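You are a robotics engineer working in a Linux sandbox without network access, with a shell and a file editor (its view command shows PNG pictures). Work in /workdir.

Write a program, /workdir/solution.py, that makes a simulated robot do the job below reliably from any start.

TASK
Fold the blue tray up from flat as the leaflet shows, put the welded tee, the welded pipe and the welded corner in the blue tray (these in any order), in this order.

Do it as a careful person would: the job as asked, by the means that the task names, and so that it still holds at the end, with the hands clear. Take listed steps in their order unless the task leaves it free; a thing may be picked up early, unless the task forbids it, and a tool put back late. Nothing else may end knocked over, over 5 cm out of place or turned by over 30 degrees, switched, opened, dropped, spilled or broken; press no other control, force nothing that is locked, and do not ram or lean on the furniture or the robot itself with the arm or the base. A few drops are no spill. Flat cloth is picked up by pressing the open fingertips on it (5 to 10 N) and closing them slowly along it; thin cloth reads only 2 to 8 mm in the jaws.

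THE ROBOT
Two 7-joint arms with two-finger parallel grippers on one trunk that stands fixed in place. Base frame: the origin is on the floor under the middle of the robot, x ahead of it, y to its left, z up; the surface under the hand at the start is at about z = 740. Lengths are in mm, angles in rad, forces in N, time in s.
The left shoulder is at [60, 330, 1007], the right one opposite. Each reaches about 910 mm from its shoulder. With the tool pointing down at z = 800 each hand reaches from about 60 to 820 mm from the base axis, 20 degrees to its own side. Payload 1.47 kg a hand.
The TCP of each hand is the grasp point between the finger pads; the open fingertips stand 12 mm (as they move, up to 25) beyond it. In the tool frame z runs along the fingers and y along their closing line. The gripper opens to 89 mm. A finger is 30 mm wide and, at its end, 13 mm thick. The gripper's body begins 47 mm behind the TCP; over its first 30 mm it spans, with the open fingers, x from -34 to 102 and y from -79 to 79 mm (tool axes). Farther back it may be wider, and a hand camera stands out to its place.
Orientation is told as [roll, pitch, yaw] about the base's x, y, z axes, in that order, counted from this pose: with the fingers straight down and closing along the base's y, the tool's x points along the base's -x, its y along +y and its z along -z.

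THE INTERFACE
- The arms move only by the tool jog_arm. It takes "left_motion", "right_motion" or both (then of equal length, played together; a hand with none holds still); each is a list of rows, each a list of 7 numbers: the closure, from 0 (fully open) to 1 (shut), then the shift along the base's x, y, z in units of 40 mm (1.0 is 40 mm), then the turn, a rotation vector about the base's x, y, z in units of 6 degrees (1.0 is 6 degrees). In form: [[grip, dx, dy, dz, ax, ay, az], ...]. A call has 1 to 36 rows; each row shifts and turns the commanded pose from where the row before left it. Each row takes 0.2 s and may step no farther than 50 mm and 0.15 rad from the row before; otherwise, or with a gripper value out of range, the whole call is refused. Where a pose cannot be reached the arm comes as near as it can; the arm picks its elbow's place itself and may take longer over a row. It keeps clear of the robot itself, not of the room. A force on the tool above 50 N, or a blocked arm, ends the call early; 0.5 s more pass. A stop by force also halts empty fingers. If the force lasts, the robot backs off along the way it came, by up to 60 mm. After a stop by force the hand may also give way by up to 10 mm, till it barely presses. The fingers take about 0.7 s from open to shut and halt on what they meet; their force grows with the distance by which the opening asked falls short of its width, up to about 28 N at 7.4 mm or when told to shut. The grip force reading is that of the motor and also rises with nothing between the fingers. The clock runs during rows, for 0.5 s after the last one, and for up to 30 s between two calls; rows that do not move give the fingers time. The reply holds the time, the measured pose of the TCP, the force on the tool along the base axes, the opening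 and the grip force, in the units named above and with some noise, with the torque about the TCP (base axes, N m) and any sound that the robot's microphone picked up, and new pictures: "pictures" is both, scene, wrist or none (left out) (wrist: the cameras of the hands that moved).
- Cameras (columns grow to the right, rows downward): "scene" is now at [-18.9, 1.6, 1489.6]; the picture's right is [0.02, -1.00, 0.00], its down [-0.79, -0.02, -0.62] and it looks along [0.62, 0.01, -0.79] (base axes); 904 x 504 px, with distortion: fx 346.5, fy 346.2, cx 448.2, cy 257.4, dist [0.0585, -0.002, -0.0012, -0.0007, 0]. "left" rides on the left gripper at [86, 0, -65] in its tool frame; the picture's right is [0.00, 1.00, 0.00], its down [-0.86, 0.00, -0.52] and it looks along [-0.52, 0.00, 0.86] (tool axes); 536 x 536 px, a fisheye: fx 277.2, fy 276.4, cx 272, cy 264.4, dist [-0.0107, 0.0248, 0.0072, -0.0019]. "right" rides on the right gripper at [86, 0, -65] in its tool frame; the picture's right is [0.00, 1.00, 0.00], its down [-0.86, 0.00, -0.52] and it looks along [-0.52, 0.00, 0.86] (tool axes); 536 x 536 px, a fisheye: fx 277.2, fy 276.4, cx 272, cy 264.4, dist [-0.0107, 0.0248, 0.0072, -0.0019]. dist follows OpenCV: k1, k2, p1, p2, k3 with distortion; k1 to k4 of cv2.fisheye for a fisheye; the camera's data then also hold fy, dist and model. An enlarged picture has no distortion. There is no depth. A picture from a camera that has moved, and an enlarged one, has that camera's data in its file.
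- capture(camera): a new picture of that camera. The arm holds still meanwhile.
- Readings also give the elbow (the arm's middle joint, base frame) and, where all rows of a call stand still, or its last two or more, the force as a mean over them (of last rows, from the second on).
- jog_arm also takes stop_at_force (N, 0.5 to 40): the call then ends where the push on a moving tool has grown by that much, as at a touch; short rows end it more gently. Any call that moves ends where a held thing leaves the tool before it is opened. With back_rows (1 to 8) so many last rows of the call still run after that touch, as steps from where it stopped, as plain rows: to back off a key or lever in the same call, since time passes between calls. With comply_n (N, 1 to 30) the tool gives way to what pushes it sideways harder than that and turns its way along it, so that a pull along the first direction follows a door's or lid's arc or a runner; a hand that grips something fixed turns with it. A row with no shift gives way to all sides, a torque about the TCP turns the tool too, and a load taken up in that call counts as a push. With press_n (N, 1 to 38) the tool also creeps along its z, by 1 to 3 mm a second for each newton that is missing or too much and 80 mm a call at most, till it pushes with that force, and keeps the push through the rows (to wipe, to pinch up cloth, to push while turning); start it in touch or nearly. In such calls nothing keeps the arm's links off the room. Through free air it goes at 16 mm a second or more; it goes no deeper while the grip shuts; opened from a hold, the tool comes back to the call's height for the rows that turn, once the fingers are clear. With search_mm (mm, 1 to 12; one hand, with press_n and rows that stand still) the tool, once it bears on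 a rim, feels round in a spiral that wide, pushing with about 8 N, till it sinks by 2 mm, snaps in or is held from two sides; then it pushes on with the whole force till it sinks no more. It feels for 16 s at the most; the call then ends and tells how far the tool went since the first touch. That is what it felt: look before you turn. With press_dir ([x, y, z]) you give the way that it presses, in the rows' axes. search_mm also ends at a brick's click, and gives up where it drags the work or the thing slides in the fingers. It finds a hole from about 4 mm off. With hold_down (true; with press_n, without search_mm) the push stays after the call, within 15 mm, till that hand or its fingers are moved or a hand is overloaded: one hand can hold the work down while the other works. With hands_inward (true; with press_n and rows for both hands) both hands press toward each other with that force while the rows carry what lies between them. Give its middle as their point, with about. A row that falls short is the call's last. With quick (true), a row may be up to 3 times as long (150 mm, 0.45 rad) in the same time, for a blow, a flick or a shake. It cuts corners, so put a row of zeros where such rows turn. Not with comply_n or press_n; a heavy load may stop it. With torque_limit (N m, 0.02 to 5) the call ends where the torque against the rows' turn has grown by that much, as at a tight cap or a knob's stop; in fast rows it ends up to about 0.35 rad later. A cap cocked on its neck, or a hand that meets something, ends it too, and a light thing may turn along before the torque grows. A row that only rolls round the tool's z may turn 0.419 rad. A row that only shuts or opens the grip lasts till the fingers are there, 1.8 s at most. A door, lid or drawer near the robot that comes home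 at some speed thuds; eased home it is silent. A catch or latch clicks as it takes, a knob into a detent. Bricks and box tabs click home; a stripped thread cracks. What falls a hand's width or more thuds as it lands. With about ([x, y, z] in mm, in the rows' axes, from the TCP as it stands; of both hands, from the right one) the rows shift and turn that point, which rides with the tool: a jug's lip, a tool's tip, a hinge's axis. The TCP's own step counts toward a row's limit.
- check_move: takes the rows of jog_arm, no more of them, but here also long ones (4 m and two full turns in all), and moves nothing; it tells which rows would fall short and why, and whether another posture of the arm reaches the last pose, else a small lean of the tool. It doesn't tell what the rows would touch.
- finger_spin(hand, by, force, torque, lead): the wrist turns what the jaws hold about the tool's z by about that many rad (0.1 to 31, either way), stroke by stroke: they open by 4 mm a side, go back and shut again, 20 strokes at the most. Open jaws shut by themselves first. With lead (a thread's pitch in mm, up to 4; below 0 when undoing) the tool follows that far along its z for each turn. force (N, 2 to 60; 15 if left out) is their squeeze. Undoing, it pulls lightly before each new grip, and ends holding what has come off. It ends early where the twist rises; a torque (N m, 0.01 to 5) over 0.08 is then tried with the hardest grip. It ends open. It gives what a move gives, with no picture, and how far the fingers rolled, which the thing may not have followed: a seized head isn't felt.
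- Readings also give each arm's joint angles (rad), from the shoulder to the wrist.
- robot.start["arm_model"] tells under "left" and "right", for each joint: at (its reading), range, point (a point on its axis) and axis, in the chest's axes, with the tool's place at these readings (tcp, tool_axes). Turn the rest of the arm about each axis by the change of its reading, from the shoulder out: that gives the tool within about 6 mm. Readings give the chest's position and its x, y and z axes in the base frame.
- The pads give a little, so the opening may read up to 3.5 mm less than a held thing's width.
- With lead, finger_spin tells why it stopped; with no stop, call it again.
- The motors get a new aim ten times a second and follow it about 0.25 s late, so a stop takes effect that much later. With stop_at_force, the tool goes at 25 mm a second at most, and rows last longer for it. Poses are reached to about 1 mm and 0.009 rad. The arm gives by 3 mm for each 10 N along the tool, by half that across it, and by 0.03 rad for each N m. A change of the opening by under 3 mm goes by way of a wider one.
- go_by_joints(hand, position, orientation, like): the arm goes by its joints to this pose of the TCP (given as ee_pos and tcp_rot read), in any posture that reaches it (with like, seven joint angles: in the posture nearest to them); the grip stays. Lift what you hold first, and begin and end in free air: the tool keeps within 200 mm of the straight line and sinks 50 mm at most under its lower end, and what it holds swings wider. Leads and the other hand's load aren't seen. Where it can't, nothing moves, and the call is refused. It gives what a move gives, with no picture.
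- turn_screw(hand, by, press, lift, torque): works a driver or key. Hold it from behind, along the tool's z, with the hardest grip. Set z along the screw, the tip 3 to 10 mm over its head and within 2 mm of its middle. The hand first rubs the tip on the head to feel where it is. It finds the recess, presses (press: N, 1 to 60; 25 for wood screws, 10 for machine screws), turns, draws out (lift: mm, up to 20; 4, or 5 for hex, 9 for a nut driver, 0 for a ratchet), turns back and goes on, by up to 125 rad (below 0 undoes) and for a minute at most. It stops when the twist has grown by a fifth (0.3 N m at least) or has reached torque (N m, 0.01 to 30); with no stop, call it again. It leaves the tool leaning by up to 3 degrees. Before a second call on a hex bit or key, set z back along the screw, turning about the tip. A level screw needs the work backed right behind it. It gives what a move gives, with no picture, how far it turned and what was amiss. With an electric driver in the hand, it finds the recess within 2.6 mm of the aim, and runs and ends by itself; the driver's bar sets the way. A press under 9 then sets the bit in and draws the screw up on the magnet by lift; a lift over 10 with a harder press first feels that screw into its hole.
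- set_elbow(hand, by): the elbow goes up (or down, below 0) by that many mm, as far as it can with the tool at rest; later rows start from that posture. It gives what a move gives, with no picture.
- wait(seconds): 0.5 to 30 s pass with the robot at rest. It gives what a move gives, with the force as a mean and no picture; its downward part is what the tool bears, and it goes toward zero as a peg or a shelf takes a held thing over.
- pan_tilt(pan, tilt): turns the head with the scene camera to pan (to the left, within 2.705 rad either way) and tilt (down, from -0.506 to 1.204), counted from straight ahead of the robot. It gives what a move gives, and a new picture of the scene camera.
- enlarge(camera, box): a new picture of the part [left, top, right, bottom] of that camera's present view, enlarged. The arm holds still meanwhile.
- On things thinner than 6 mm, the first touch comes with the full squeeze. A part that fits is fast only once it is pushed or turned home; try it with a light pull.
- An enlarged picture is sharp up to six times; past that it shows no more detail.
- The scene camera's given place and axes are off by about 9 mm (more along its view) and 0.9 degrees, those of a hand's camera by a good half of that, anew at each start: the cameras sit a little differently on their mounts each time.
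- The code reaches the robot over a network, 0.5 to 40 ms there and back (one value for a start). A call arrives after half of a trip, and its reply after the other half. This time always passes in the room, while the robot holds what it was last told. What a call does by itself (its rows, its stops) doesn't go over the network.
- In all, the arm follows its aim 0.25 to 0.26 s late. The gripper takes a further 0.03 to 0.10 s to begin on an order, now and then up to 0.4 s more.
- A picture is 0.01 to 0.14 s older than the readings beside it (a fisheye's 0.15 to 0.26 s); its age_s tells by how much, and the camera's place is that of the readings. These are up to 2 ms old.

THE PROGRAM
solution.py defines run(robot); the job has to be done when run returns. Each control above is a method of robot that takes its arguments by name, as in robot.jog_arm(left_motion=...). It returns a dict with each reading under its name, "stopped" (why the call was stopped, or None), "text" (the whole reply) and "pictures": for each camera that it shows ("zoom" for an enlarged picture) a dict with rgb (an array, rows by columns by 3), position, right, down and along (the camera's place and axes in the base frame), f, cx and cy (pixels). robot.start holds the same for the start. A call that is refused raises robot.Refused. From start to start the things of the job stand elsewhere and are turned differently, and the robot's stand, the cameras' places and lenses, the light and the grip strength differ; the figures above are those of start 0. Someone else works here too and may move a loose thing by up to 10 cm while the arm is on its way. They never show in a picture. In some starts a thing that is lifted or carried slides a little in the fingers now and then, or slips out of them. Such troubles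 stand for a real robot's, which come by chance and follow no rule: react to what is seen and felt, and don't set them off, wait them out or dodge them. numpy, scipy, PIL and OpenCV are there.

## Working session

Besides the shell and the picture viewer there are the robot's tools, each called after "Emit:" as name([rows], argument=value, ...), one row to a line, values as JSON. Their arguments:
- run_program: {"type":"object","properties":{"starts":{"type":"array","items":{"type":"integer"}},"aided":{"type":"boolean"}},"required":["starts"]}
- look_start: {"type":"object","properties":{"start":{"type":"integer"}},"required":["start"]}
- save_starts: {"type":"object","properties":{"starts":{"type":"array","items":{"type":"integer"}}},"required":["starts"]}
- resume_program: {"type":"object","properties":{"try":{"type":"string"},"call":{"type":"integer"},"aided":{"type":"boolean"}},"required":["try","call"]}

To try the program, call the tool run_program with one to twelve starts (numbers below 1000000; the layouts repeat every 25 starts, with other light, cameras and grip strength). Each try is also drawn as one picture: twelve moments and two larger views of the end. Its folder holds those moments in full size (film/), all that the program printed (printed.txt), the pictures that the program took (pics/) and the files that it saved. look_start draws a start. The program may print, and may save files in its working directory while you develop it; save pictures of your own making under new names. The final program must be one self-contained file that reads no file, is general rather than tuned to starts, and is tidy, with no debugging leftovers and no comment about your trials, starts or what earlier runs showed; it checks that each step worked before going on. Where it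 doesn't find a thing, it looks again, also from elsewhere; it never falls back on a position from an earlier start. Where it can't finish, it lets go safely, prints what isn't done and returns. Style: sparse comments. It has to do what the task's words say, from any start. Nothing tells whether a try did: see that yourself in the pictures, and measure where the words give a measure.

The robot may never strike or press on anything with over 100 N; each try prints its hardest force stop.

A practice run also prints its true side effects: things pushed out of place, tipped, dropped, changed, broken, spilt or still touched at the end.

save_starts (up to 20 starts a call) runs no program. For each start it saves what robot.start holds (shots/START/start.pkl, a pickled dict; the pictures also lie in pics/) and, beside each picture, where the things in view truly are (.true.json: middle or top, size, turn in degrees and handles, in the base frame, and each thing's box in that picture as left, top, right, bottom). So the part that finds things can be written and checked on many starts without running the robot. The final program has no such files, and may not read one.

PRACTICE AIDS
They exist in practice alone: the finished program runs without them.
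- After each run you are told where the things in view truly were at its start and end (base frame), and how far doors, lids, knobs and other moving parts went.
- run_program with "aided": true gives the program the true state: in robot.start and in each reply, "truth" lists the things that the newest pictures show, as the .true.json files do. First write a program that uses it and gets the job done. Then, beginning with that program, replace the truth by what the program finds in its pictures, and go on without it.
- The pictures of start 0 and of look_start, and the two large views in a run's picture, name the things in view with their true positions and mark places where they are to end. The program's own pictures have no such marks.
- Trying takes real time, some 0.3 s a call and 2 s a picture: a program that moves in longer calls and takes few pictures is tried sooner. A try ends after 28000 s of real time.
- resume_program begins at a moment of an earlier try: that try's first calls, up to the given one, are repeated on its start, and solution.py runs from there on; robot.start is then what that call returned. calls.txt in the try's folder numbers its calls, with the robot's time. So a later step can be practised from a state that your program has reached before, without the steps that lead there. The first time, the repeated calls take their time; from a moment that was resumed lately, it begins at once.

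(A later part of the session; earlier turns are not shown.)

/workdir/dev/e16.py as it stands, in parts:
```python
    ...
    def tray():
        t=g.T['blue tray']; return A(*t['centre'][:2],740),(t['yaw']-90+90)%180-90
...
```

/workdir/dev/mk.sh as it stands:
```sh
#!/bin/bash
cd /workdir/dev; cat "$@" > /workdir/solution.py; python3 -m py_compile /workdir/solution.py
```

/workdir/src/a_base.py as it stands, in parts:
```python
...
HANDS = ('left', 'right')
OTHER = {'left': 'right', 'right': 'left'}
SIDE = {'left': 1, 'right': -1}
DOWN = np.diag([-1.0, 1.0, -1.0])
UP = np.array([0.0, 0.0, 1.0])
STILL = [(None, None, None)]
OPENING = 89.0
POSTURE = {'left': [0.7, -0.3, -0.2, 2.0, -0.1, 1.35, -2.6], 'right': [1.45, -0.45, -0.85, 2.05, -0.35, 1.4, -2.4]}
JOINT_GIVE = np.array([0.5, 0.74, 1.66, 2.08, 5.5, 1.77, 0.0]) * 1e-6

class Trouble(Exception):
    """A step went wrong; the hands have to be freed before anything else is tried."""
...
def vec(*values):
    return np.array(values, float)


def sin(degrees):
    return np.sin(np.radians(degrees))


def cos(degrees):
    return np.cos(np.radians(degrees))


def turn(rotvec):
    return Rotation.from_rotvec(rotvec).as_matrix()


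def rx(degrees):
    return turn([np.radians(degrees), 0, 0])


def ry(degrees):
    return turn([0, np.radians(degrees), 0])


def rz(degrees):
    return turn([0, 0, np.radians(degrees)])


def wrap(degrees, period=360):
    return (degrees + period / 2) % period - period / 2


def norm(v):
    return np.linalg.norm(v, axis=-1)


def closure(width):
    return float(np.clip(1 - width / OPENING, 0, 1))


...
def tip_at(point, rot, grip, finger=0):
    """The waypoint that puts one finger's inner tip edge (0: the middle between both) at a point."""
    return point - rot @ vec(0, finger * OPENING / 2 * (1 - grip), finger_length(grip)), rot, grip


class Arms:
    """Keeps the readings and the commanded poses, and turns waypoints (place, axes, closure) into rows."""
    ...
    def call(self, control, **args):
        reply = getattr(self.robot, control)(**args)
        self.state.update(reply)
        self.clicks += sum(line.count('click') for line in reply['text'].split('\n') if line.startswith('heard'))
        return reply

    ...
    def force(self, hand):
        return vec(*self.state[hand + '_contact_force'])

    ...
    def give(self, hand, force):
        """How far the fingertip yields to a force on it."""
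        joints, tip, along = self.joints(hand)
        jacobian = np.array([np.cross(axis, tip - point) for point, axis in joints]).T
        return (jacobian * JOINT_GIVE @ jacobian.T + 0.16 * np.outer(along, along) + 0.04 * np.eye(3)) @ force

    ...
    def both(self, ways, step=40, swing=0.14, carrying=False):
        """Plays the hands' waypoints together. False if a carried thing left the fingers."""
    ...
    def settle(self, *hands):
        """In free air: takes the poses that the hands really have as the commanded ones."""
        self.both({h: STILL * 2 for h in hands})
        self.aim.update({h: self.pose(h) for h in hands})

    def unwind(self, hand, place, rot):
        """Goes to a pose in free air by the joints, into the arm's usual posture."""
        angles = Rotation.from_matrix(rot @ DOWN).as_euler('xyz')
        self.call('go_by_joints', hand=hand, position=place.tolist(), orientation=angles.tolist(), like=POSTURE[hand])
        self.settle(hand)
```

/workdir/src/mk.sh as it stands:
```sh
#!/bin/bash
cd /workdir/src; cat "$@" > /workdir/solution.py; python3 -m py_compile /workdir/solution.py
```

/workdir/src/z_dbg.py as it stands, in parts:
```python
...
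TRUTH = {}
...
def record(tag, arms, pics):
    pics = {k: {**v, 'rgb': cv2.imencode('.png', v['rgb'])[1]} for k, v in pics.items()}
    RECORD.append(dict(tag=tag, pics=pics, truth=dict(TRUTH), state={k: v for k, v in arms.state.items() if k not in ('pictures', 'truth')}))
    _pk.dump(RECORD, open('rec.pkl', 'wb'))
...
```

```bash
cd /workdir/src
python3 - <<'EOF'
s=open('a_base.py').read()
s=s.replace("POSTURE = {'left': [0.7, -0.3, -0.2, 2.0, -0.1, 1.35, -2.6], 'right': [1.45, -0.45, -0.85, 2.05, -0.35, 1.4, -2.4]}","POSTURE = [-1.6, 0.6, 1.6, 2.1, -0.5, 1.2, -2.4]")
s=s.replace("like=POSTURE[hand]","like=POSTURE")
s=s.replace("OPENING = 89.0\n","OPENING = 89.0\nTABLE = 740.0\n")
open('a_base.py','w').write(s)
EOF
cat > b_tray.py <<'EOF'


# The blank, in its own axes: x across the tray, y along it. Sides (x) and ends (y) are told by their sign.
HALF_WIDTH, HALF_LENGTH, CARD = 66.5, 108.0, 3.0
WALL, OUTER, STRIP, INNER = 63.0, 63.5, 7.0, 60.5
EAR_HINGE = 105.0
WALL_EDGE = HALF_WIDTH + WALL
FLAP_EDGE = HALF_LENGTH + OUTER + STRIP + INNER
SIGNS = (1, -1)
CREASES = ([('wall', s) for s in SIGNS] + [('ear', s, e) for s in SIGNS for e in SIGNS]
           + [(name, e) for name in ('outer', 'strip', 'inner') for e in SIGNS])


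class Tray:
    """Where the tray lies and how far each crease is bent, in degrees."""

    def __init__(self, x, y, yaw, bend=None):
        self.centre, self.yaw, self.rot = vec(x, y, TABLE), yaw, rz(yaw)
        self.bend = dict(bend or dict.fromkeys(CREASES, 0.0))

    def at(self, x, y, z):
        return self.centre + self.rot @ vec(x, y, z)

    def flap(self, end):
        """The slope of the inner wall: 0 when flat, 270 when it hangs down inside."""
        return sum(self.bend[name, end] for name in ('outer', 'strip', 'inner'))
EOF
cat > d_fold.py <<'EOF'


class Pair:
    """Both hands, shut, facing each other across the blank. The left one stands toward the heading."""

    def __init__(self, arms, centre, heading, mirrored):
        self.arms, self.mirrored = arms, mirrored
        self.floor = dict.fromkeys(HANDS, 0.0)
        self.bias = {h: np.zeros(2) for h in HANDS}
        self.put(centre, heading)

    def put(self, centre, heading):
        self.centre = centre
        self.out = {h: rz(heading) @ vec(SIDE[h], 0, 0) for h in HANDS}
        self.axes = {'left': rz(heading) @ DOWN, 'right': rz(heading - 180 * self.mirrored) @ DOWN}

    def corner(self, hand):
        return vec(-15 * np.sign(self.axes[hand][:, 0] @ self.out[hand]), 0, 24.5)

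    def pose(self, hand, x, z, push=0, lift=0, lean=1, roll=0):
        """The fingertips' inner edge x out from the centre and z up, bearing the forces push and lift."""
        out = self.out[hand]
        rot = turn(-out * np.radians(roll)) @ turn(np.cross(UP, out) * np.radians(lean)) @ self.axes[hand]
        place = self.centre + out * x + UP * (z + self.floor[hand]) - rot @ self.corner(hand)
        return place - self.arms.give(hand, out * push + UP * lift), rot, 1

    def move(self, *way, **how):
        self.arms.both({h: [self.pose(h, *w) for w in way] for h in HANDS}, **how)

    def where(self, hand):
        place, rot = self.arms.pose(hand)
        offset = place + rot @ self.corner(hand) - self.centre
        return offset @ self.out[hand], offset[2] - self.floor[hand]

    def squeeze(self):
        return np.mean([self.arms.force(h) @ self.out[h] for h in HANDS])

    def land(self, x):
        """Sets the fingertips on the table; one beyond its edge stays a little below it."""
        for hand in HANDS:
            self.arms.move(hand, self.pose(hand, x, 130))
        self.move((x, 25))
        self.arms.settle(*HANDS)
        self.move((x, 8), step=20)
        depth = dict.fromkeys(HANDS, -0.5)
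        for _ in range(3):
            self.arms.both({h: [self.pose(h, x, depth[h], lift=3)] * 4 for h in HANDS}, step=5)
            free = [h for h in HANDS if self.arms.force(h)[2] < 2]
            if not free:
                break
            for hand in free:
                depth[hand] -= 2
        for hand in HANDS:
            self.floor[hand] += 0 if hand in free else self.where(hand)[1]

    def track(self, x, z, push, lift=0):
        """Moves both hands, then corrects their aims toward the squeeze and the height that were asked."""
        self.arms.both({h: [self.pose(h, x + self.bias[h][0], z + self.bias[h][1], push, lift)] * 3 for h in HANDS},
                       step=4)
        off_middle = (self.where('left')[0] - self.where('right')[0]) / 2
        for hand in HANDS:
            self.bias[hand][0] += np.clip(0.42 * (self.squeeze() - push) - 0.7 * off_middle * SIDE[hand], -3, 3)
            if z > 0:
                self.bias[hand][1] += np.clip(0.7 * (z - self.where(hand)[1]), -2, 2)


def carry(arms, tray, stations):
    """Slides the flat blank through (x, y, yaw) stations, squeezed between two opposite edges."""
    across = abs(tray.yaw) > 35
    edge, push = (WALL_EDGE, 15) if across else (FLAP_EDGE, 9)
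    heading = (tray.yaw + (0 if across else 90)) % 180
    offset = vec(0, 40 * across, 0)
    pair = Pair(arms, tray.centre + rz(heading) @ offset, heading, True)
    pair.land(edge + 14)
    pair.move((edge + 2, 0, 0, 1.5), step=4)
    for _ in range(3):
        pair.track(edge, 0, push, 2)
    for x, y, yaw in stations:
        if pair.squeeze() < push / 4:
            break
        now = heading + yaw - tray.yaw
        pair.put(vec(x, y, TABLE) + rz(now) @ offset, now)
        arms.both({h: [pair.pose(h, edge + pair.bias[h][0], 0, push, 2)] for h in HANDS}, step=6, swing=0.04)
        pair.track(edge, 0, push, 2)
    pair.move((edge + 10, 2), step=5)
    pair.move((edge + 10, 130))


def prise(pair, hinge, first_push, stages):
    """Squeezes two opposite edges and lifts them by friction till their creases yield."""
    edge = hinge + WALL
    pair.land(edge + 12)
    pair.move((edge + 2, 0, 0, 1.5), step=4)
    pair.track(edge, 0, first_push, 1.5)
    pair.track(edge, 7, first_push)
    for angle, push, lift in stages:
        pair.track(hinge + WALL * cos(angle), WALL * sin(angle) - angle / 15, push, lift)
    x, z = hinge + WALL * cos(angle), WALL * sin(angle)
    pair.move((x - 1, z - 4), (edge + 8, z - 6), (edge + 14, z), step=6)
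    pair.move((edge + 14, 130))


def prise_walls(arms, tray, attempt):
    more = 4 * attempt
    prise(Pair(arms, tray.centre, tray.yaw, False), HALF_WIDTH, 12,
          ((7, 25 + more, 0), (14, 25 + more, 1), (22, 23 + more, 4), (31, 18 + more, 5)))


def prise_flaps(arms, tray, attempt):
    more = 2 * attempt
    prise(Pair(arms, tray.centre, tray.yaw + 90, True), FLAP_EDGE - WALL, 9,
          ((7, 14 + more, 0), (14, 14 + more, 1), (24, 13 + more, 2), (35, 13 + more, 5), (47, 12 + more, 8)))


def raise_wall(arms, tray, hand):
    """Pushes a prised long wall far over, against its springing back; the other hand is a fence behind the tray."""
    pair = Pair(arms, tray.centre, tray.yaw, False)
    fence, opposite = OTHER[hand], tray.bend['wall', -SIDE[hand]]

    def at_edge(angle, push, drop):
        x = HALF_WIDTH + WALL * cos(angle) + 1.5 * sin(angle) - 0.65 * push
        return pair.pose(hand, x, WALL * sin(angle) - drop, push, 2, 1, np.clip((angle - 22) / 3, 0, 12))

    def on_face(angle, radius, push, lean, lift=0):
        return pair.pose(hand, 68 + radius * cos(angle) - 0.65 * push, 1.5 + radius * sin(angle), push, lift, lean, 12)

    if opposite > 70:
        x, z, lean, roll = HALF_WIDTH + 2.5, 2, 90 - min(opposite, 82), 12
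    else:
        x, z, lean, roll = HALF_WIDTH + WALL * cos(opposite), max(1, WALL * sin(opposite) - 12), 1, 0
    arms.move(fence, pair.pose(fence, x + 20, 130, 0, 0, lean, roll))
    arms.move(hand, pair.pose(hand, WALL_EDGE + 12, 130))
    arms.both({fence: [pair.pose(fence, x + 20, 20, 0, 0, lean, roll)], hand: [pair.pose(hand, WALL_EDGE + 12, 20)]})
    arms.settle(*HANDS)
    arms.both({fence: [pair.pose(fence, x + 12, z, 0, 0, lean, roll), pair.pose(fence, x, z, 0, 0, lean, roll)],
               hand: [pair.pose(hand, WALL_EDGE + 10, 2), at_edge(11, 0, 10)]}, step=6)
    arms.move(hand, *[at_edge(*stage) for stage in ((14, 9, 11), (22, 13, 12), (32, 11, 13), (44, 8, 14), (56, 6, 15),
                                                   (68, 5, 16), (80, 4, 16), (90, 4, 16))], step=4)
    arms.move(hand, *[on_face(a, 47, 4 * sin(a), 0.3 * (a - 90), -5 * cos(a)) for a in np.linspace(97, 140, 6)],
              *STILL * 2, step=4, swing=0.06)
    arms.call('wait', seconds=30)
    arms.move(hand, *[on_face(a, 50, 0, 10) for a in (120, 105, 90)], pair.pose(hand, 100, 45, 0, 0, 10, 12), step=8)
    arms.move(fence, pair.pose(fence, x + 25, z + 8, 0, 0, lean, roll), step=10)
    arms.both({h: [(arms.aim[h][0] + UP * 130, None, None)] for h in HANDS})


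def press_down(arms, hand, waypoint, force):
    """Comes down onto a waypoint and leans on it."""
    place, rot, grip = waypoint
    arms.move(hand, (place + UP * 130, rot, grip), (place + UP * 12, None, None))
    arms.settle(hand)
    arms.move(hand, (place, rot, grip), (place - arms.give(hand, UP * force), None, None), *STILL * 3, step=4)
    if arms.force(hand)[2] < force / 4:
        raise Trouble('nothing under the fingers')


def lift_off(arms, hand):
    arms.move(hand, (arms.pose(hand)[0] + UP * 3, None, None), step=4)
    arms.move(hand, (arms.aim[hand][0] + UP * 130, None, None))


def fold_ears(arms, tray, hand, sides):
    """Sweeps the ears of one end far inward while the other hand holds the floor."""
    end, rot = SIDE[hand], tray.rot @ rx(-12 * SIDE[hand]) @ DOWN

    def behind(side, angle, z=22, gap=0):
        reach = 15 * abs(cos(angle)) + 8 * abs(sin(angle)) + 1.5 + gap
        x, y = HALF_WIDTH - 45 * sin(angle) + reach * cos(angle), EAR_HINGE + 45 * cos(angle) + reach * sin(angle)
        return tip_at(tray.at(side * x, end * y, z), rot, 1)

    arms.move(hand, tip_at(tray.at(0, end * 170, 130), rot, 1))
    press_down(arms, OTHER[hand], tip_at(tray.at(0, -end * 90, CARD), tray.rot @ DOWN, 0.2), 16)
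    arms.settle(hand)
    for side in sides:
        arms.move(hand, behind(side, 0, 100, 24), behind(side, 0, 22, 24))
        arms.move(hand, *[behind(side, a) for a in (*range(0, 91, 15), *np.linspace(102, 150, 6))], *STILL * 2, step=8)
        arms.move(hand, *[behind(side, a) for a in (140, 120, 100, 80, 60)], behind(side, 55, 22, 5), step=10)
        arms.move(hand, behind(side, 55, 100, 5))
    lift_off(arms, OTHER[hand])


def pin_floor(arms, tray, hand):
    end = SIDE[hand]
    rot = tray.rot @ rx(-24 * end) @ DOWN
    press_down(arms, hand, (tray.at(0, 30 * end, CARD) - rot @ vec(0, 8 * end, 24.5), rot, 1), 20)


def tuck_walls(arms, tray, hand, sides):
    """Pushes long walls that sag outward a little past upright."""
    end = SIDE[hand]
    rot = tray.rot @ rx(-10 * end) @ DOWN

    def beside(side, angle, z=48):
        return tip_at(tray.at(side * (83 + 60 * cos(angle)), 70 * end, z), rot, 1)

    pin_floor(arms, tray, OTHER[hand])
    for side in sides:
        arms.move(hand, beside(side, 50, 110), beside(side, 50))
        arms.move(hand, beside(side, 93), *STILL, step=6)
        arms.move(hand, beside(side, 75), step=2)
        arms.move(hand, beside(side, 60), beside(side, 60, 110))
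    lift_off(arms, OTHER[hand])


def brace_ears(arms, tray, hand):
    """Bears down on both ears of one end, which holds the tray still and its long walls upright."""
    end = SIDE[hand]
    rot = tray.rot @ rx(-8 * end) @ rz(90 * end) @ DOWN

    def astride(z, width, force=0):
        place, _, grip = tip_at(tray.at(0, 106 * end, z), rot, closure(width))
        return place - arms.give(hand, UP * force), rot, grip

    arms.move(hand, astride(140, 89), astride(80, 89))
    arms.settle(hand)
    for stage in ((66, 89, 6), (65, 84, 8), (64, 78, 10), (63, 72, 12), (62, 66, 16)):
        arms.move(hand, astride(*stage), *STILL * 3, step=4)


def roll_end(arms, tray, hand):
    """One finger stands the outer wall up, the other rolls the inner wall over the ears and down till it clicks."""
    end = SIDE[hand]

    def pose(u, z, width, lean, twist=35, push=0, lift=0):
        rot = tray.rot @ rx(-end * lean) @ ry(-twist) @ DOWN
        place, _, grip = tip_at(tray.at(-2, end * (HALF_LENGTH + u), z), rot, closure(width), -end)
        return place - rot @ vec(15, 0, 0) - arms.give(hand, tray.rot @ vec(0, end * push, lift)), rot, grip

    def ray(angle):
        return vec(cos(angle), sin(angle))

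    def on_inner(outer, inner, along):
        strip = outer + (inner - outer) * np.interp(inner - outer, (90, 180), (0.28, 0.5))
        return vec(0, 1.5) + OUTER * ray(outer) + STRIP * ray(strip) + along * ray(inner) + 1.5 * ray(inner - 90)

    def shove(outer, inner, lean=0, push=3, twist=0):
        u, z = on_inner(outer, inner, INNER) - 11 * ray(max(inner, 90 - lean)) + 10 * ray(-lean)
        return pose(u, max(z, 1), 62, lean, twist, push)

    def span(outer, inner, lean, lift, slack=0, along=38):
        u, z = on_inner(outer, inner, along)
        slope = cos(outer) / sin(outer)
        width = (1.5 + z * slope - u) / (cos(lean) + sin(lean) * slope)
        return pose(u, z, min(width + slack, 62), lean, lift=lift)

    def pinch(z, width):
        return pose(-9, z, width, 0)

    arms.move(hand, pose(155, 140, 62, 0, 0), pose(155, 20, 62, 0, 0))
    arms.settle(hand)
    arms.move(hand, pose(153, 1, 62, 0, 0), shove(0, 12, 0, 0), shove(0, 20, 0, 5), shove(0, 30, 0, 5),
              shove(0, 42, 0, 4), shove(0, 55), shove(1, 70), *STILL * 2, step=6)
    arms.move(hand, shove(10, 80, 0, 3, 6), shove(20, 90, 3, 3, 12), shove(35, 106, 10, 3, 20), shove(50, 122, 18, 2, 28),
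              shove(65, 139, 25, 2, 35), shove(74, 150, 30, 1, 35), span(82, 165, 30, 1, 8, 39), *STILL * 2,
              step=6, swing=0.08)
    for stage in ((84, 180, 30, 2, 2), (85, 192, 27, 3), (85, 205, 22, 4), (85, 220, 15, 3), (86, 235, 8, 2),
                  (88, 250, 3, 1, 0, 40), (90, 262, 0, 1, 0, 42)):
        arms.move(hand, span(*stage), *STILL * 2, step=3, swing=0.04)
        if norm(arms.force(hand)) > 25:
            break
    else:
        arms.move(hand, pinch(22, 11), *STILL * 3, pinch(16, 11), *STILL * 2, pinch(16, 6), *STILL * 4, step=2)
        clicks = arms.clicks
        for z in np.arange(13.5, -18, -2.5):
            arms.move(hand, pinch(z, 6), *STILL * 2, step=2)
            if arms.force(hand)[2] > (34 if arms.clicks >= clicks + 2 else 39):
                break
        arms.move(hand, (None, None, 1), *STILL * 4)
    arms.move(hand, (None, None, min(0.8, arms.grip[hand])), *STILL * 3)
    arms.move(hand, (arms.aim[hand][0] + UP * 20, None, None), (None, None, 0.5), *STILL * 3, step=10)
    arms.move(hand, (arms.aim[hand][0] + UP * 120, None, None))
EOF
cat > y_truth.py <<'EOF'


def true_tray(T=None):
    T = T or TRUTH
    b = T['blue tray']; t = Tray(*b['centre'][:2], wrap(b['yaw'] - 90, 180))
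    for n, v in T.items():
        if 'now' not in v or not n.startswith(('left', 'right', 'front', 'back')): continue
        e = 1 if n.startswith('left') else -1; s = 1 if 'back' in n else -1
        if abs(wrap(b['yaw'] + 90 - t.yaw)) > 90: e, s = -e, -s
        k = ('ear', s, e) if 'ear' in n else ('outer', e) if 'outer' in n else ('inner', e) if 'inner' in n else ('strip', e) if 'top' in n else ('wall', s)
        t.bend[k] = v['now']
    return t
def show(t):
    b = t.bend
    return '%.1f %.1f %.1f W %.0f %.0f E+ %.0f %.0f E- %.0f %.0f F+ %.0f %.0f %.0f F- %.0f %.0f %.0f' % (*t.centre[:2], t.yaw, b['wall', 1], b['wall', -1], b['ear', 1, 1], b['ear', -1, 1], b['ear', 1, -1], b['ear', -1, -1], *[b[n, e] for e in SIGNS for n in ('outer', 'strip', 'inner')])
EOF
cat > x_fold.py <<'EOF'
def project(c, P):
    M = np.array([c['right'], c['down'], c['along']])
    X = (P - c['position']) @ M.T
    d = c.get('dist'); fy = c.get('fy', c['f'])
    if c.get('model') == 'fisheye':
        r = np.hypot(X[:, 0], X[:, 1]) + 1e-9; th = np.arctan2(r, X[:, 2])
        k = th * (1 + d[0] * th**2 + d[1] * th**4 + d[2] * th**6 + d[3] * th**8) / r
        x, y = X[:, 0] * k, X[:, 1] * k
    else:
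        x, y = X[:, 0] / X[:, 2], X[:, 1] / X[:, 2]
        r2 = x * x + y * y; k = 1 + d[0] * r2 + d[1] * r2**2 + d[4] * r2**3; x, y = x*k, y*k
    return np.c_[c['f'] * x + c['cx'], fy * y + c['cy']]
CAMS = {}
def rest(a, first=False):
    for h in HANDS:
        e = SIDE[h]; P, R = vec(400, 450*e, 1000), rx(-40*e) @ rz(15*e) @ DOWN
        if not first:
            try: a.move(h, (P, R, 0))
            except Trouble as x: print('rest', x)
        a.unwind(h, P, R)
        if first: print(h, np.round(a.state[h+'_joint angles'], 2).tolist())
def look(a, tag):
    rest(a, not CAMS)
    if not CAMS:
        CAMS.update(a.call('pan_tilt', pan=0, tilt=0.9)['pictures'])
        for h in HANDS: CAMS.update(a.call('capture', camera=h)['pictures'])
        record('rest', a, CAMS)
    t = true_tray(); P = np.array([t.at(x, y, z) for x in (-140, 140) for y in (-250, 250) for z in (0, 60)]); pics = {}
    for n, c in CAMS.items():
        uv = project(c, P); H, W = c['rgb'].shape[:2]; box = [*np.maximum(uv.min(0), 0), *np.minimum(uv.max(0), (W, H))]
        pics[n] = a.call('enlarge', camera=n, box=[int(v) for v in box])['pictures']['zoom']
    record(tag, a, pics); t = true_tray(); print(a.n, tag, show(t)); return t
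def calib(a, t):
    for h in HANDS:
        for yaw in (10*SIDE[h], 110*SIDE[h]):
            p = t.centre + rz(yaw)@vec(-80, 0, 220)
            a.move(h, (p, rz(yaw)@DOWN, 0), *STILL*2)
            record('cal '+h, a, a.call('capture', camera=h)['pictures'])
        rest(a)
def run(robot):
    a = Arms(robot)
    t = look(a, 'start'); calib(a, t)
    goal = vec(500, 40, 0); now = vec(*t.centre[:2], t.yaw); n = int(max(abs(t.yaw)/12, norm(goal[:2]-now[:2])/40)) + 1
    carry(a, t, [now + (goal-now)*f for f in np.linspace(0, 1, n+1)[1:]]); t = look(a, 'carried')
    prise_walls(a, t, 0); t = look(a, 'prised')
    for h in HANDS: raise_wall(a, t, h); t = look(a, 'wall')
    for h in HANDS: fold_ears(a, t, h, (-1, 1)); t = look(a, 'ears')
    prise_flaps(a, t, 0); t = look(a, 'flaps')
    tuck_walls(a, t, 'left', SIGNS); t = look(a, 'tucked')
    brace_ears(a, t, 'right'); roll_end(a, t, 'left'); lift_off(a, 'right'); t = look(a, 'rolled')
    pin_floor(a, t, 'left'); roll_end(a, t, 'right'); lift_off(a, 'left'); t = look(a, 'rolled')
EOF
./mk.sh a_base.py b_tray.py d_fold.py z_dbg.py y_truth.py x_fold.py
```

```text
(no output)
```

Emit:
run_program(starts=[6], aided=true)

```text
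start 6: the program crashed; ended at 479 s after 249 calls; force stops 1, the hardest at 50 N; side effects: tray right front ear is still touched; tray left front ear is still touched; tray right back ear is still touched; picture: runs/051_start6/film.png
truly, at the start (base frame, mm): blue tray middle [556.0, 55.0, 741.0], turned -80.0 degrees; welded tee middle [615.0, 410.0, 758.0], turned -4.0 degrees; blue tray inside top [559.0, 56.0, 743.0], turned -80.0 degrees; welded pipe middle [709.0, -259.0, 760.0], turned -1.0 degrees; welded corner middle [825.0, -222.0, 758.0], turned 88.0 degrees; blue tray left outer wall middle [532.0, 193.0, 741.0], turned to 0.0 degrees (shut 90.0, open 0.0); blue tray left wall top middle [526.0, 227.0, 741.0], turned to 0.0 degrees (shut 90.0, open 0.0); blue tray left inner wall middle [520.0, 261.0, 741.0], turned to 0.0 degrees (shut 90.0, open 0.0); blue tray left front ear middle [437.0, 171.0, 741.0], turned to 0.0 degrees (shut 90.0, open 0.0); blue tray left back ear middle [628.0, 204.0, 741.0], turned to 0.0 degrees (shut 90.0, open 0.0); blue tray front wall middle [459.0, 38.0, 741.0], turned to 0.0 degrees (shut 90.0, open 0.0); long apron middle [654.0, -701.0, 767.0], turned 0.0 degrees; blue tray back wall middle [652.0, 72.0, 741.0], turned to 0.0 degrees (shut 90.0, open 0.0); long apron middle [654.0, -747.0, 767.0], turned 0.0 degrees; long rib middle [654.0, -793.0, 767.0], turned 0.0 degrees; long rib middle [654.0, -839.0, 767.0], turned 0.0 degrees
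truly, at the end (base frame, mm): blue tray middle [501.0, 37.0, 741.0], turned -89.0 degrees; welded tee middle [615.0, 410.0, 758.0], turned -4.0 degrees; blue tray inside top [505.0, 37.0, 743.0], turned -89.0 degrees; welded pipe middle [709.0, -259.0, 760.0], turned -1.0 degrees; welded corner middle [825.0, -222.0, 758.0], turned 88.0 degrees; blue tray left front ear middle [460.0, 156.0, 771.0], turned to 60.5 degrees (shut 90.0, open 0.0); blue tray left back ear middle [540.0, 158.0, 771.0], turned to 59.1 degrees (shut 90.0, open 0.0); blue tray left outer wall middle [499.0, 177.0, 742.0], turned to 0.1 degrees (shut 90.0, open 0.0); blue tray right front ear middle [465.0, -77.0, 771.0], turned to 73.3 degrees (shut 90.0, open 0.0); blue tray right back ear middle [541.0, -80.0, 771.0], turned to 65.6 degrees (shut 90.0, open 0.0); blue tray left wall top middle [499.0, 212.0, 742.0], turned to -0.7 degrees (shut 90.0, open 0.0); blue tray right outer wall middle [502.0, -103.0, 741.0], turned to -0.0 degrees (shut 90.0, open 0.0); blue tray right wall top middle [503.0, -138.0, 742.0], turned to 0.2 degrees (shut 90.0, open 0.0); blue tray left inner wall middle [498.0, 239.0, 761.0], turned to 39.1 degrees (shut 90.0, open 0.0); blue tray front wall middle [435.0, 36.0, 773.0], turned to 92.1 degrees (shut 90.0, open 0.0); blue tray back wall middle [567.0, 38.0, 773.0], turned to 91.0 degrees (shut 90.0, open 0.0)
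truly, parts that move: blue tray left outer wall turns from 90 (shut) to 0 (open) degrees: 0 at the start, -0.1 to 2 on the way, 0.1 at the end; blue tray left wall top turns from 90 (shut) to 0 (open) degrees: 0 at the start, -0.7 to 14.4 on the way, -0.7 at the end; blue tray left inner wall turns from 90 (shut) to 0 (open) degrees: 0 at the start, 0 to 59 on the way, 39.1 at the end; blue tray left front ear turns from 90 (shut) to 0 (open) degrees: 0 at the start, -1.9 to 146.8 on the way, 60.5 at the end; blue tray left back ear turns from 90 (shut) to 0 (open) degrees: 0 at the start, -6.6 to 147.2 on the way, 59.1 at the end; blue tray front wall turns from 90 (shut) to 0 (open) degrees: 0 at the start, 0 to 135.9 on the way, 92.1 at the end; blue tray back wall turns from 90 (shut) to 0 (open) degrees: 0 at the start, 0 to 139.3 on the way, 91 at the end; blue tray right inner wall turns from 90 (shut) to 0 (open) degrees: 0 at the start, 0 to 34.6 on the way, 12.9 at the end
left [-2.11, 1.06, 1.85, 2.12, -0.3, 1.49, -2.86]
right [-2.11, 1.06, 1.85, 2.12, -0.3, 1.49, -2.86]
10 start 556.0 55.0 10.0 W 0 0 E+ 0 0 E- 0 0 F+ 0 0 0 F- 0 0 0
55 carried 500.0 40.0 0.0 W 0 0 E+ 0 0 E- 0 0 F+ 0 0 -0 F- 0 -0 -0
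81 prised 501.0 40.0 0.0 W 11 11 E+ -0 -0 E- 0 -0 F+ 0 0 0 F- -0 0 0
101 wall 501.0 40.0 0.0 W 83 11 E+ -1 -0 E- -1 -0 F+ -0 0 0 F- 0 0 0
121 wall 504.0 40.0 1.0 W 83 81 E+ -1 -1 E- -1 -1 F+ 0 0 0 F- 0 0 0
146 ears 503.0 40.0 1.0 W 75 76 E+ 60 59 E- -1 -1 F+ 0 0 0 F- 0 0 0
171 ears 502.0 40.0 1.0 W 75 77 E+ 59 59 E- 65 74 F+ -0 0 0 F- -0 0 0
196 flaps 502.0 38.0 1.0 W 75 77 E+ 59 59 E- 65 74 F+ 0 -0 14 F- -0 -0 13
218 tucked 501.0 37.0 1.0 W 83 81 E+ 59 59 E- 65 74 F+ 0 -0 14 F- 0 -0 13
   STOP 249 stopped in row 4 (left hand): the force on the tool passed its limit at 50 N (the readings are from after the stop); the commanded pose is now the measured one
Traceback (most recent call last):
  File "solution.py", line 572, in run
    brace_ears(a, t, 'right'); roll_end(a, t, 'left'); lift_off(a, 'right'); t = look(a, 'rolled')
                               ~~~~~~~~^^^^^^^^^^^^^^
  File "solution.py", line 455, in roll_end
    arms.move(hand, pinch(z, 6), *STILL * 2, step=2)
    ~~~~~~~~~^^^^^^^^^^^^^^^^^^^^^^^^^^^^^^^^^^^^^^^
  File "solution.py", line 153, in move
    return self.both({hand: way}, **how)
           ~~~~~~~~~^^^^^^^^^^^^^^^^^^^^
  File "solution.py", line 505, in _both2
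    return _both(s,ways,step,swing,**kw)
  File "solution.py", line 146, in both
    raise Trouble(stopped)
<run_path>.Trouble: stopped in row 4 (left hand): the force on the tool passed its limit at 50 N (the readings are from after the stop); the commanded pose is now the measured one
```

View /workdir/runs/051_start6/film.png

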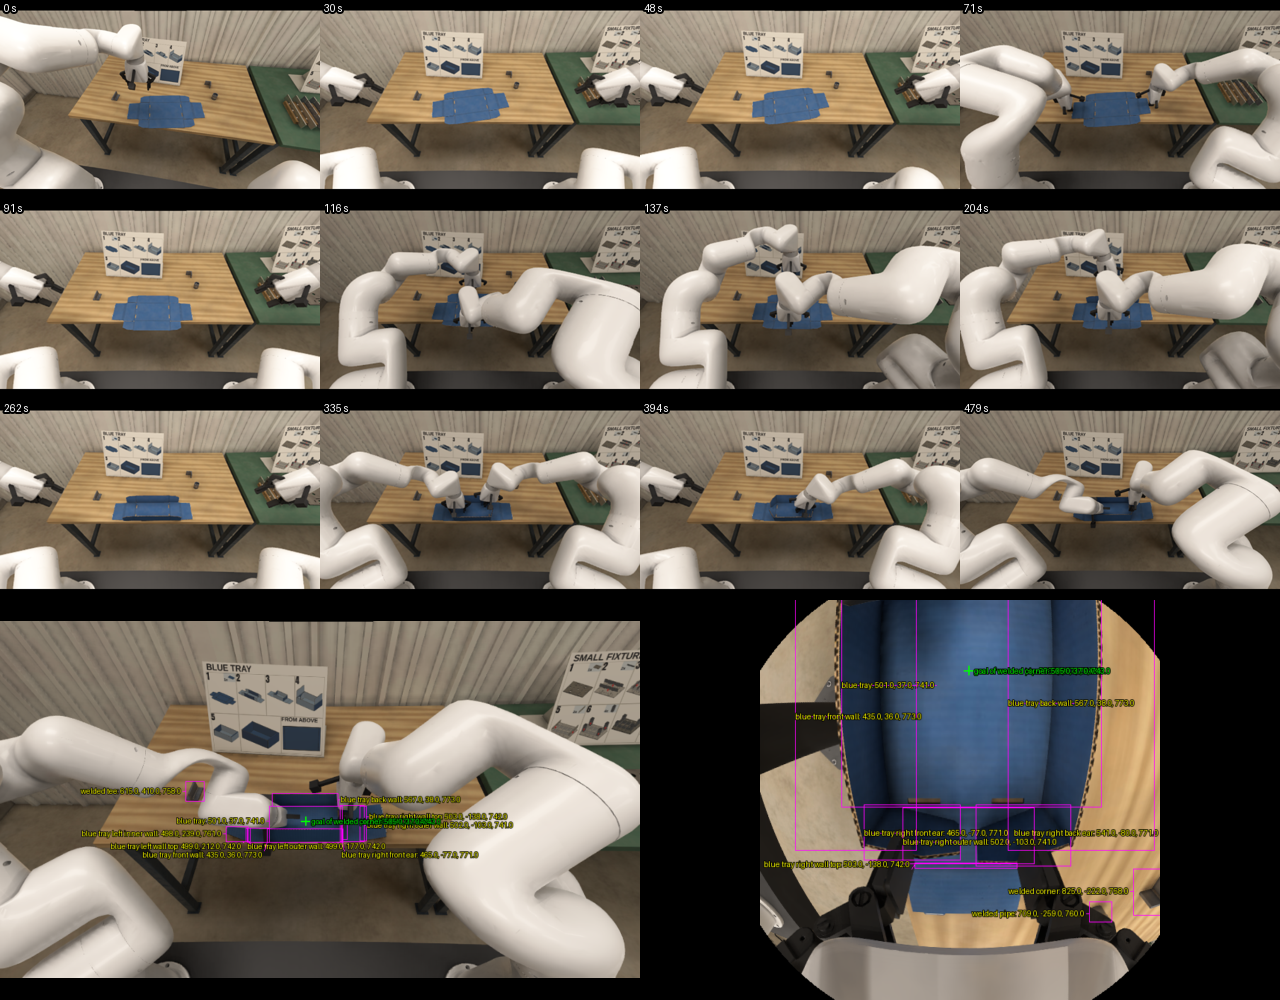

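```bash
cd /workdir; tail -36 runs/051_start6/calls.txt | cut -c1-150; ls runs/051_start6 runs/051_start6/film; ls runs/026_start7; grep -n "ears(" runs/026_start7/*.py 2>/dev/null | head
```

```text
214 421.4 s go_by_joints
215 422.3 s jog_arm
216 422.3 s enlarge
217 422.4 s enlarge
218 422.4 s enlarge
219 425.6 s jog_arm
220 426.5 s jog_arm
221 428.7 s jog_arm
222 430.0 s jog_arm
223 431.5 s jog_arm
224 432.8 s jog_arm
225 434.1 s jog_arm
226 436.4 s jog_arm
227 437.4 s jog_arm
228 442.3 s jog_arm
229 448.4 s jog_arm
230 450.1 s jog_arm
231 451.7 s jog_arm
232 453.2 s jog_arm
233 454.9 s jog_arm
234 456.6 s jog_arm
235 458.2 s jog_arm
236 459.5 s jog_arm
237 463.2 s jog_arm
238 464.6 s jog_arm
239 465.9 s jog_arm
240 467.2 s jog_arm
241 468.5 s jog_arm
242 469.9 s jog_arm
243 471.2 s jog_arm
244 472.5 s jog_arm
245 473.8 s jog_arm
246 475.2 s jog_arm
247 476.5 s jog_arm
248 477.8 s jog_arm
249 479.0 s jog_arm
runs/051_start6:
calls.txt
film
film.png
pics
printed.txt
rec.pkl
solution.py

runs/051_start6/film:
00_0s.png
01_30s.png
02_48s.png
03_71s.png
04_91s.png
05_116s.png
06_137s.png
07_204s.png
08_262s.png
09_335s.png
10_394s.png
11_479s.png
calls.txt
film
film.png
log.pkl
pics
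printed.txt
solution.py
225:def ears(g,w,top=160):
285:    g.mv('right',(A(420,-150,900),)); ears(g,'left'); ears(g,'right')
```

```bash
cd /workdir; sed -n 221,240p runs/026_start7/solution.py; grep -l "LBE\|LFE" runs/02[0-9]*/printed.txt | while read f; do echo $f; grep -E "^(top|ears)" $f | grep -E "E=(1[0-9][0-9]|[5-9][0-9])" | cut -c1-120 | head -6; done
```

```text
def hold(g,h,t,y,n=20):
    R=t.R@R0
    g.mv(h,(pad(t(0,y,110),R,.2,0),R,.2),(pad(t(0,y,12),R,.2,0),)); resync(g,h)
    g.mv(h,(pad(t(0,y,3),R,.2,0),),(pad(t(0,y,3),R,.2,0)-give(g,h,UP*n),),*STILL*3,step=4); print('hold',g.force(h))
def ears(g,w,top=160):
    h=OTHER[w]; e=1 if w=='left' else -1
    g.cap(); t=Tray(g); R=t.R@rx(-12*e)@R0
    g.go(**{w:[(pad(t(0,e*170,120),R,1,0),R,1)]}); hold(g,h,t,-e*90,16); resync(g,w)
    for s in (-1,1):
        def P(a,z=22,gap=0):
            n=15*abs(cs(a))+8*abs(sn(a))+1.5+gap
            return (pad(t(s*(66.5-45*sn(a)+n*cs(a)),e*(105+45*cs(a)+n*sn(a)),z),R,1,0),)
        g.mv(w,P(0,100,24),P(0,22,24))
        g.mv(w,*[P(a) for a in range(0,91,15)],step=8)
        g.mv(w,*[P(a) for a in np.linspace(102,top,6)],*STILL*2,step=8); g.cap(w); g.angles(f'top {g.force(w)}')
        g.take(g.robot.wait(seconds=10))
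        g.mv(w,*[P(a) for a in (140,120,100,80,60)],P(55,22,5),step=10); g.mv(w,P(55,100,5))
    g.mv(h,(pad(t(0,-e*90,4),t.R@R0,.2,0),),step=5); g.mv(h,(pad(t(0,-e*90,120),t.R@R0,.2,0),)); resync(g,h); look(g,'ears',1)
def ends_up(g):
    g.cap(); t=Tray(g); p=Pair(g,t,1)
runs/020_start7/printed.txt
runs/022_start7/printed.txt
runs/023_start7/printed.txt
runs/024_start7/printed.txt
runs/025_start7/printed.txt
top [ 0.1  0.5 -0.5] BW=82 FW=40 LBE=138 LFE=-2 RBE=-1 [513.0, 58.0, 741.0] -91.0 0
ears BW=74 FW=40 LBE=66 LFE=-2 RBE=-1 [513.0, 58.0, 741.0] -91.0 0
top [-0.4 -0.4 -0.9] BW=74 FW=39 LBE=66 LFE=-1 RBE=-1 RFE=-2 [514.0, 58.0, 741.0] -91.0 0
top [-1.3 -0.3  0.9] BW=77 FW=39 LBE=65 LFE=-1 RBE=135 RFE=-2 [514.0, 58.0, 741.0] -91.0 0
ears BW=76 FW=40 LBE=66 LFE=-1 RBE=64 RFE=-2 [515.0, 58.0, 741.0] -92.0 0
runs/026_start7/printed.txt
top [ 0.4 -0.1 -0.5] BW=82 FW=76 LBE=-1 LFE=158 RBE=-1 RFE=-1 [513.0, 57.0, 741.0] -89.0 0
top [ 0.3  0.6 -0.1] BW=77 FW=76 LBE=155 LFE=94 RBE=-1 RFE=-1 [512.0, 57.0, 741.0] -89.0 0
ears BW=77 FW=76 LBE=92 LFE=94 RBE=-1 RFE=-1 [512.0, 57.0, 741.0] -89.0 0
top [ 1.6 -0.2  0.4] BW=77 FW=77 LBE=92 LFE=94 RBE=-1 RFE=153 [511.0, 58.0, 741.0] -89.0 0
top [-0.9 -0.8  0.4] BW=76 FW=77 LBE=92 LFE=94 RBE=158 RFE=91 [511.0, 58.0, 741.0] -89.0 0
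ears BW=67 FW=77 LBE=92 LFE=94 RBE=76 RFE=91 [511.0, 58.0, 741.0] -89.0 0
runs/027_start7/printed.txt
ears BW=78 LBE=59 516 56 -91/0
ears BW=78 LBE=59 RBE=76 516 56 -91/0
runs/028_start7/printed.txt
runs/029_start7/printed.txt
```

```bash
cd /workdir/src
python3 - <<'EOF'
s=open('d_fold.py').read()
s=s.replace("""*np.linspace(102, 150, 6))], *STILL * 2, step=8)
""","""*np.linspace(102, 157, 6))], step=8)
        arms.call('wait', seconds=10)
""")
a=s.index("    def shove("); b=s.index("    def span(")
s=s[:a]+'''    def shove(outer, inner, lean, width, twist=0, push=2):
        u, z = on_inner(outer, inner, INNER) - 13 * ray(max(inner, 90 - lean)) + 10 * ray(-lean)
        return pose(u, max(z, 1 + (width + 8) * sin(lean)), width, lean, twist, push)

'''+s[b:]
a=s.index("    arms.move(hand, pose(155, 140"); b=s.index("    for stage in ((84, 180")
s=s[:a]+'''    arms.move(hand, pose(155, 140, 10, 0, 0), pose(155, 20, 10, 0, 0))
    arms.settle(hand)
    arms.move(hand, pose(153, 1, 10, 0, 0), shove(0, 12, 0, 10), shove(0, 20, 0, 10, 0, 5), shove(0, 30, 0, 10, 0, 5),
              shove(0, 42, 0, 10, 0, 4), shove(0, 55, 5, 10), shove(0, 66, 15, 10), shove(2, 70, 32, 10), step=6, swing=0.08)
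    arms.move(hand, shove(10, 78, 32, 25, 6), shove(20, 90, 30, 45, 12), shove(35, 106, 28, 62, 20),
              shove(50, 122, 28, 62, 28), shove(65, 139, 28, 62, 35), shove(74, 150, 30, 62, 35, 1),
              span(82, 165, 30, 1, 8, 39), *STILL * 2, step=6, swing=0.08)
'''+s[b:]
open('d_fold.py','w').write(s)
s=open('x_fold.py').read()
a=s.index("def run(robot)")
s=s[:a]+'''
_mv = Arms.move
WATCH = []
def _mv2(s, h, *way, **kw):
    if h not in WATCH: return _mv(s, h, *way, **kw)
    r = _mv(s, h, *way, **kw); s.call('capture', camera=h); b = true_tray(); e = SIDE[h]
    print('   ', s.n, 'z %.1f' % (s.pose(h)[0][2]-740), s.force(h), 'w', s.width(h), ' '.join('%.0f' % b.bend[k] for k in (('outer', e), ('strip', e), ('inner', e), ('ear', 1, e), ('ear', -1, e), ('wall', 1), ('wall', -1))), b.centre[:2], b.yaw)
    return r
Arms.move = _mv2
def watch(h, f, *a):
    WATCH.append(h); f(*a); WATCH.clear()
def s_carry(a, t):
    goal = vec(500, 40, 0); now = vec(*t.centre[:2], t.yaw); n = int(max(abs(t.yaw)/12, norm(goal[:2]-now[:2])/40)) + 1
    carry(a, t, [now + (goal-now)*f for f in np.linspace(0, 1, n+1)[1:]])
def s_roll1(a, t): brace_ears(a, t, 'right'); watch('left', roll_end, a, t, 'left'); lift_off(a, 'right')
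def s_roll2(a, t): pin_floor(a, t, 'left'); watch('right', roll_end, a, t, 'right'); lift_off(a, 'left')
STEPS = [('cal', calib), ('carried', s_carry), ('prised', lambda a, t: prise_walls(a, t, 0)),
  ('wall1', lambda a, t: raise_wall(a, t, 'left')), ('wall2', lambda a, t: raise_wall(a, t, 'right')),
  ('ears1', lambda a, t: fold_ears(a, t, 'left', (-1, 1))), ('ears2', lambda a, t: fold_ears(a, t, 'right', (-1, 1))),
  ('flaps', lambda a, t: prise_flaps(a, t, 0)), ('tucked', lambda a, t: tuck_walls(a, t, 'left', SIGNS)), ('roll1', s_roll1), ('roll2', s_roll2)]
def steps(robot, first, last=None):
    a = Arms(robot); names = [n for n, _ in STEPS]
    t = look(a, 'start')
    for n, f in STEPS[names.index(first):names.index(last)+1 if last else None]:
        try: f(a, t)
        except Trouble as x:
            print('TROUBLE', x); WATCH.clear()
            for h in HANDS: a.move(h, (None, None, min(a.grip[h], .7)), (a.aim[h][0]+UP*130, None, None))
            look(a, 'trouble'); return
        t = look(a, n)
'''
open('x_fold.py','w').write(s)
EOF
echo "def run(robot): steps(robot, 'ears1')" > x_run.py
./mk.sh a_base.py b_tray.py d_fold.py z_dbg.py y_truth.py x_fold.py x_run.py
```

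```text
(no output)
```

Emit:
resume_program(try="051_start6", call=121, aided=true)

```text
start 6: the program crashed; ended at 596 s after 210 calls; force stops 1, the hardest at 50 N; side effects: tray right side is still touched; tray right inner is still touched; tray left inner is still touched; picture: runs/052_start6/film.png
truly, at the start (base frame, mm): blue tray middle [556.0, 55.0, 741.0], turned -80.0 degrees; welded tee middle [615.0, 410.0, 758.0], turned -4.0 degrees; blue tray inside top [559.0, 56.0, 743.0], turned -80.0 degrees; welded pipe middle [709.0, -259.0, 760.0], turned -1.0 degrees; welded corner middle [825.0, -222.0, 758.0], turned 88.0 degrees; blue tray left outer wall middle [532.0, 193.0, 741.0], turned to 0.0 degrees (shut 90.0, open 0.0); blue tray left wall top middle [526.0, 227.0, 741.0], turned to 0.0 degrees (shut 90.0, open 0.0); blue tray left inner wall middle [520.0, 261.0, 741.0], turned to 0.0 degrees (shut 90.0, open 0.0); blue tray left front ear middle [437.0, 171.0, 741.0], turned to 0.0 degrees (shut 90.0, open 0.0); blue tray left back ear middle [628.0, 204.0, 741.0], turned to 0.0 degrees (shut 90.0, open 0.0); blue tray front wall middle [459.0, 38.0, 741.0], turned to 0.0 degrees (shut 90.0, open 0.0); long apron middle [654.0, -701.0, 767.0], turned 0.0 degrees; blue tray back wall middle [652.0, 72.0, 741.0], turned to 0.0 degrees (shut 90.0, open 0.0); long apron middle [654.0, -747.0, 767.0], turned 0.0 degrees; long rib middle [654.0, -793.0, 767.0], turned 0.0 degrees; long rib middle [654.0, -839.0, 767.0], turned 0.0 degrees
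truly, at the end (base frame, mm): blue tray middle [504.0, 42.0, 742.0], turned -90.0 degrees; welded tee middle [615.0, 410.0, 758.0], turned -4.0 degrees; blue tray inside top [508.0, 42.0, 743.0], turned -90.0 degrees; welded pipe middle [709.0, -259.0, 760.0], turned -1.0 degrees; welded corner middle [825.0, -222.0, 758.0], turned 88.0 degrees; blue tray right inner wall middle [503.0, -60.0, 775.0], turned to 99.7 degrees (shut 90.0, open 0.0); blue tray right outer wall middle [503.0, -66.0, 774.0], turned to 89.7 degrees (shut 90.0, open 0.0); blue tray right wall top middle [503.0, -63.0, 806.0], turned to 80.6 degrees (shut 90.0, open 0.0); blue tray right front ear middle [465.0, -63.0, 774.0], turned to 89.6 degrees (shut 90.0, open 0.0); blue tray right back ear middle [541.0, -63.0, 774.0], turned to 89.6 degrees (shut 90.0, open 0.0); blue tray front wall middle [436.0, 43.0, 773.0], turned to 86.6 degrees (shut 90.0, open 0.0); blue tray back wall middle [572.0, 42.0, 773.0], turned to 87.5 degrees (shut 90.0, open 0.0); blue tray left front ear middle [467.0, 146.0, 773.0], turned to 92.4 degrees (shut 90.0, open 0.0); blue tray left back ear middle [543.0, 146.0, 773.0], turned to 92.4 degrees (shut 90.0, open 0.0); blue tray left inner wall middle [505.0, 161.0, 802.0], turned to 81.9 degrees (shut 90.0, open 0.0); blue tray left outer wall middle [505.0, 171.0, 766.0], turned to 49.5 degrees (shut 90.0, open 0.0)
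truly, parts that move: blue tray left outer wall turns from 90 (shut) to 0 (open) degrees: 0 at the start, -0.1 to 90.5 on the way, 49.5 at the end; blue tray left wall top turns from 90 (shut) to 0 (open) degrees: 0 at the start, -0.1 to 69.9 on the way, 30 at the end; blue tray left inner wall turns from 90 (shut) to 0 (open) degrees: 0 at the start, 0 to 127.9 on the way, 81.9 at the end; blue tray left front ear turns from 90 (shut) to 0 (open) degrees: 0 at the start, -2.8 to 151.5 on the way, 92.4 at the end; blue tray left back ear turns from 90 (shut) to 0 (open) degrees: 0 at the start, -6.7 to 154.1 on the way, 92.4 at the end; blue tray front wall turns from 90 (shut) to 0 (open) degrees: 0 at the start, 0 to 136.8 on the way, 86.6 at the end; blue tray back wall turns from 90 (shut) to 0 (open) degrees: 0 at the start, 0 to 139.5 on the way, 87.5 at the end; blue tray right inner wall turns from 90 (shut) to 0 (open) degrees: 0 at the start, -0.1 to 106.5 on the way, 99.7 at the end
in row 1 (right hand): the force on the tool passed its limit at 50 N (the readings are from after the stop); the commanded pose is now the measured one
   !! hand gap 1 at 210
Traceback (most recent call last):
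  File "solution.py", line 587, in steps
    try: f(a, t)
         ~^^^^^^
  File "solution.py", line 578, in s_roll2
    def s_roll2(a, t): pin_floor(a, t, 'left'); watch('right', roll_end, a, t, 'right'); lift_off(a, 'left')
                                                ~~~~~^^^^^^^^^^^^^^^^^^^^^^^^^^^^^^^^^^
  File "solution.py", line 573, in watch
    WATCH.append(h); f(*a); WATCH.clear()
                     ~^^^^
  File "solution.py", line 456, in roll_end
    arms.move(hand, pinch(z, 6), *STILL * 2, step=2)
    ~~~~~~~~~^^^^^^^^^^^^^^^^^^^^^^^^^^^^^^^^^^^^^^^
  File "solution.py", line 568, in _mv2
    r = _mv(s, h, *way, **kw); s.call('capture', camera=h); b = true_tray(); e = SIDE[h]
  File "solution.py", line 153, in move
    return self.both({hand: way}, **how)
           ~~~~~~~~~^^^^^^^^^^^^^^^^^^^^
  File "solution.py", line 506, in _both2
    return _both(s,ways,step,swing,**kw)
  File "solution.py", line 146, in both
    raise Trouble(stopped)
<run_path>.Trouble: stopped in row 1 (right hand): the force on the tool passed its limit at 50 N (the readings are from after the stop); the commanded pose is now the measured one

During handling of the above exception, another exception occurred:

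Traceback (most recent call last):
  File "solution.py", line 593, in run
    def run(robot): steps(robot, 'ears1')
                    ~~~~~^^^^^^^^^^^^^^^^
  File "solution.py", line 590, in steps
    for h in HANDS: a.move(h, (None, None, min(a.grip[h], .7)), (a.aim[h][0]+UP*130, None, None))
                    ~~~~~~^^^^^^^^^^^^^^^^^^^^^^^^^^^^^^^^^^^^^^^^^^^^^^^^^^^^^^^^^^^^^^^^^^^^^^^
  File "solution.py", line 567, in _mv2
    if h not in WATCH: return _mv(s, h, *way, **kw)
                              ~~~^^^^^^^^^^^^^^^^^^
  File "solution.py", line 153, in move
    return self.both({hand: way}, **how)
           ~~~~~~~~~^^^^^^^^^^^^^^^^^^^^
  File "solution.py", line 505, in _both2
    if worst<3: raise RuntimeError('hands would meet')
                ^^^^^^^^^^^^^^^^^^^^^^^^^^^^^^^^^^^^^^
RuntimeError: hands would meet
```

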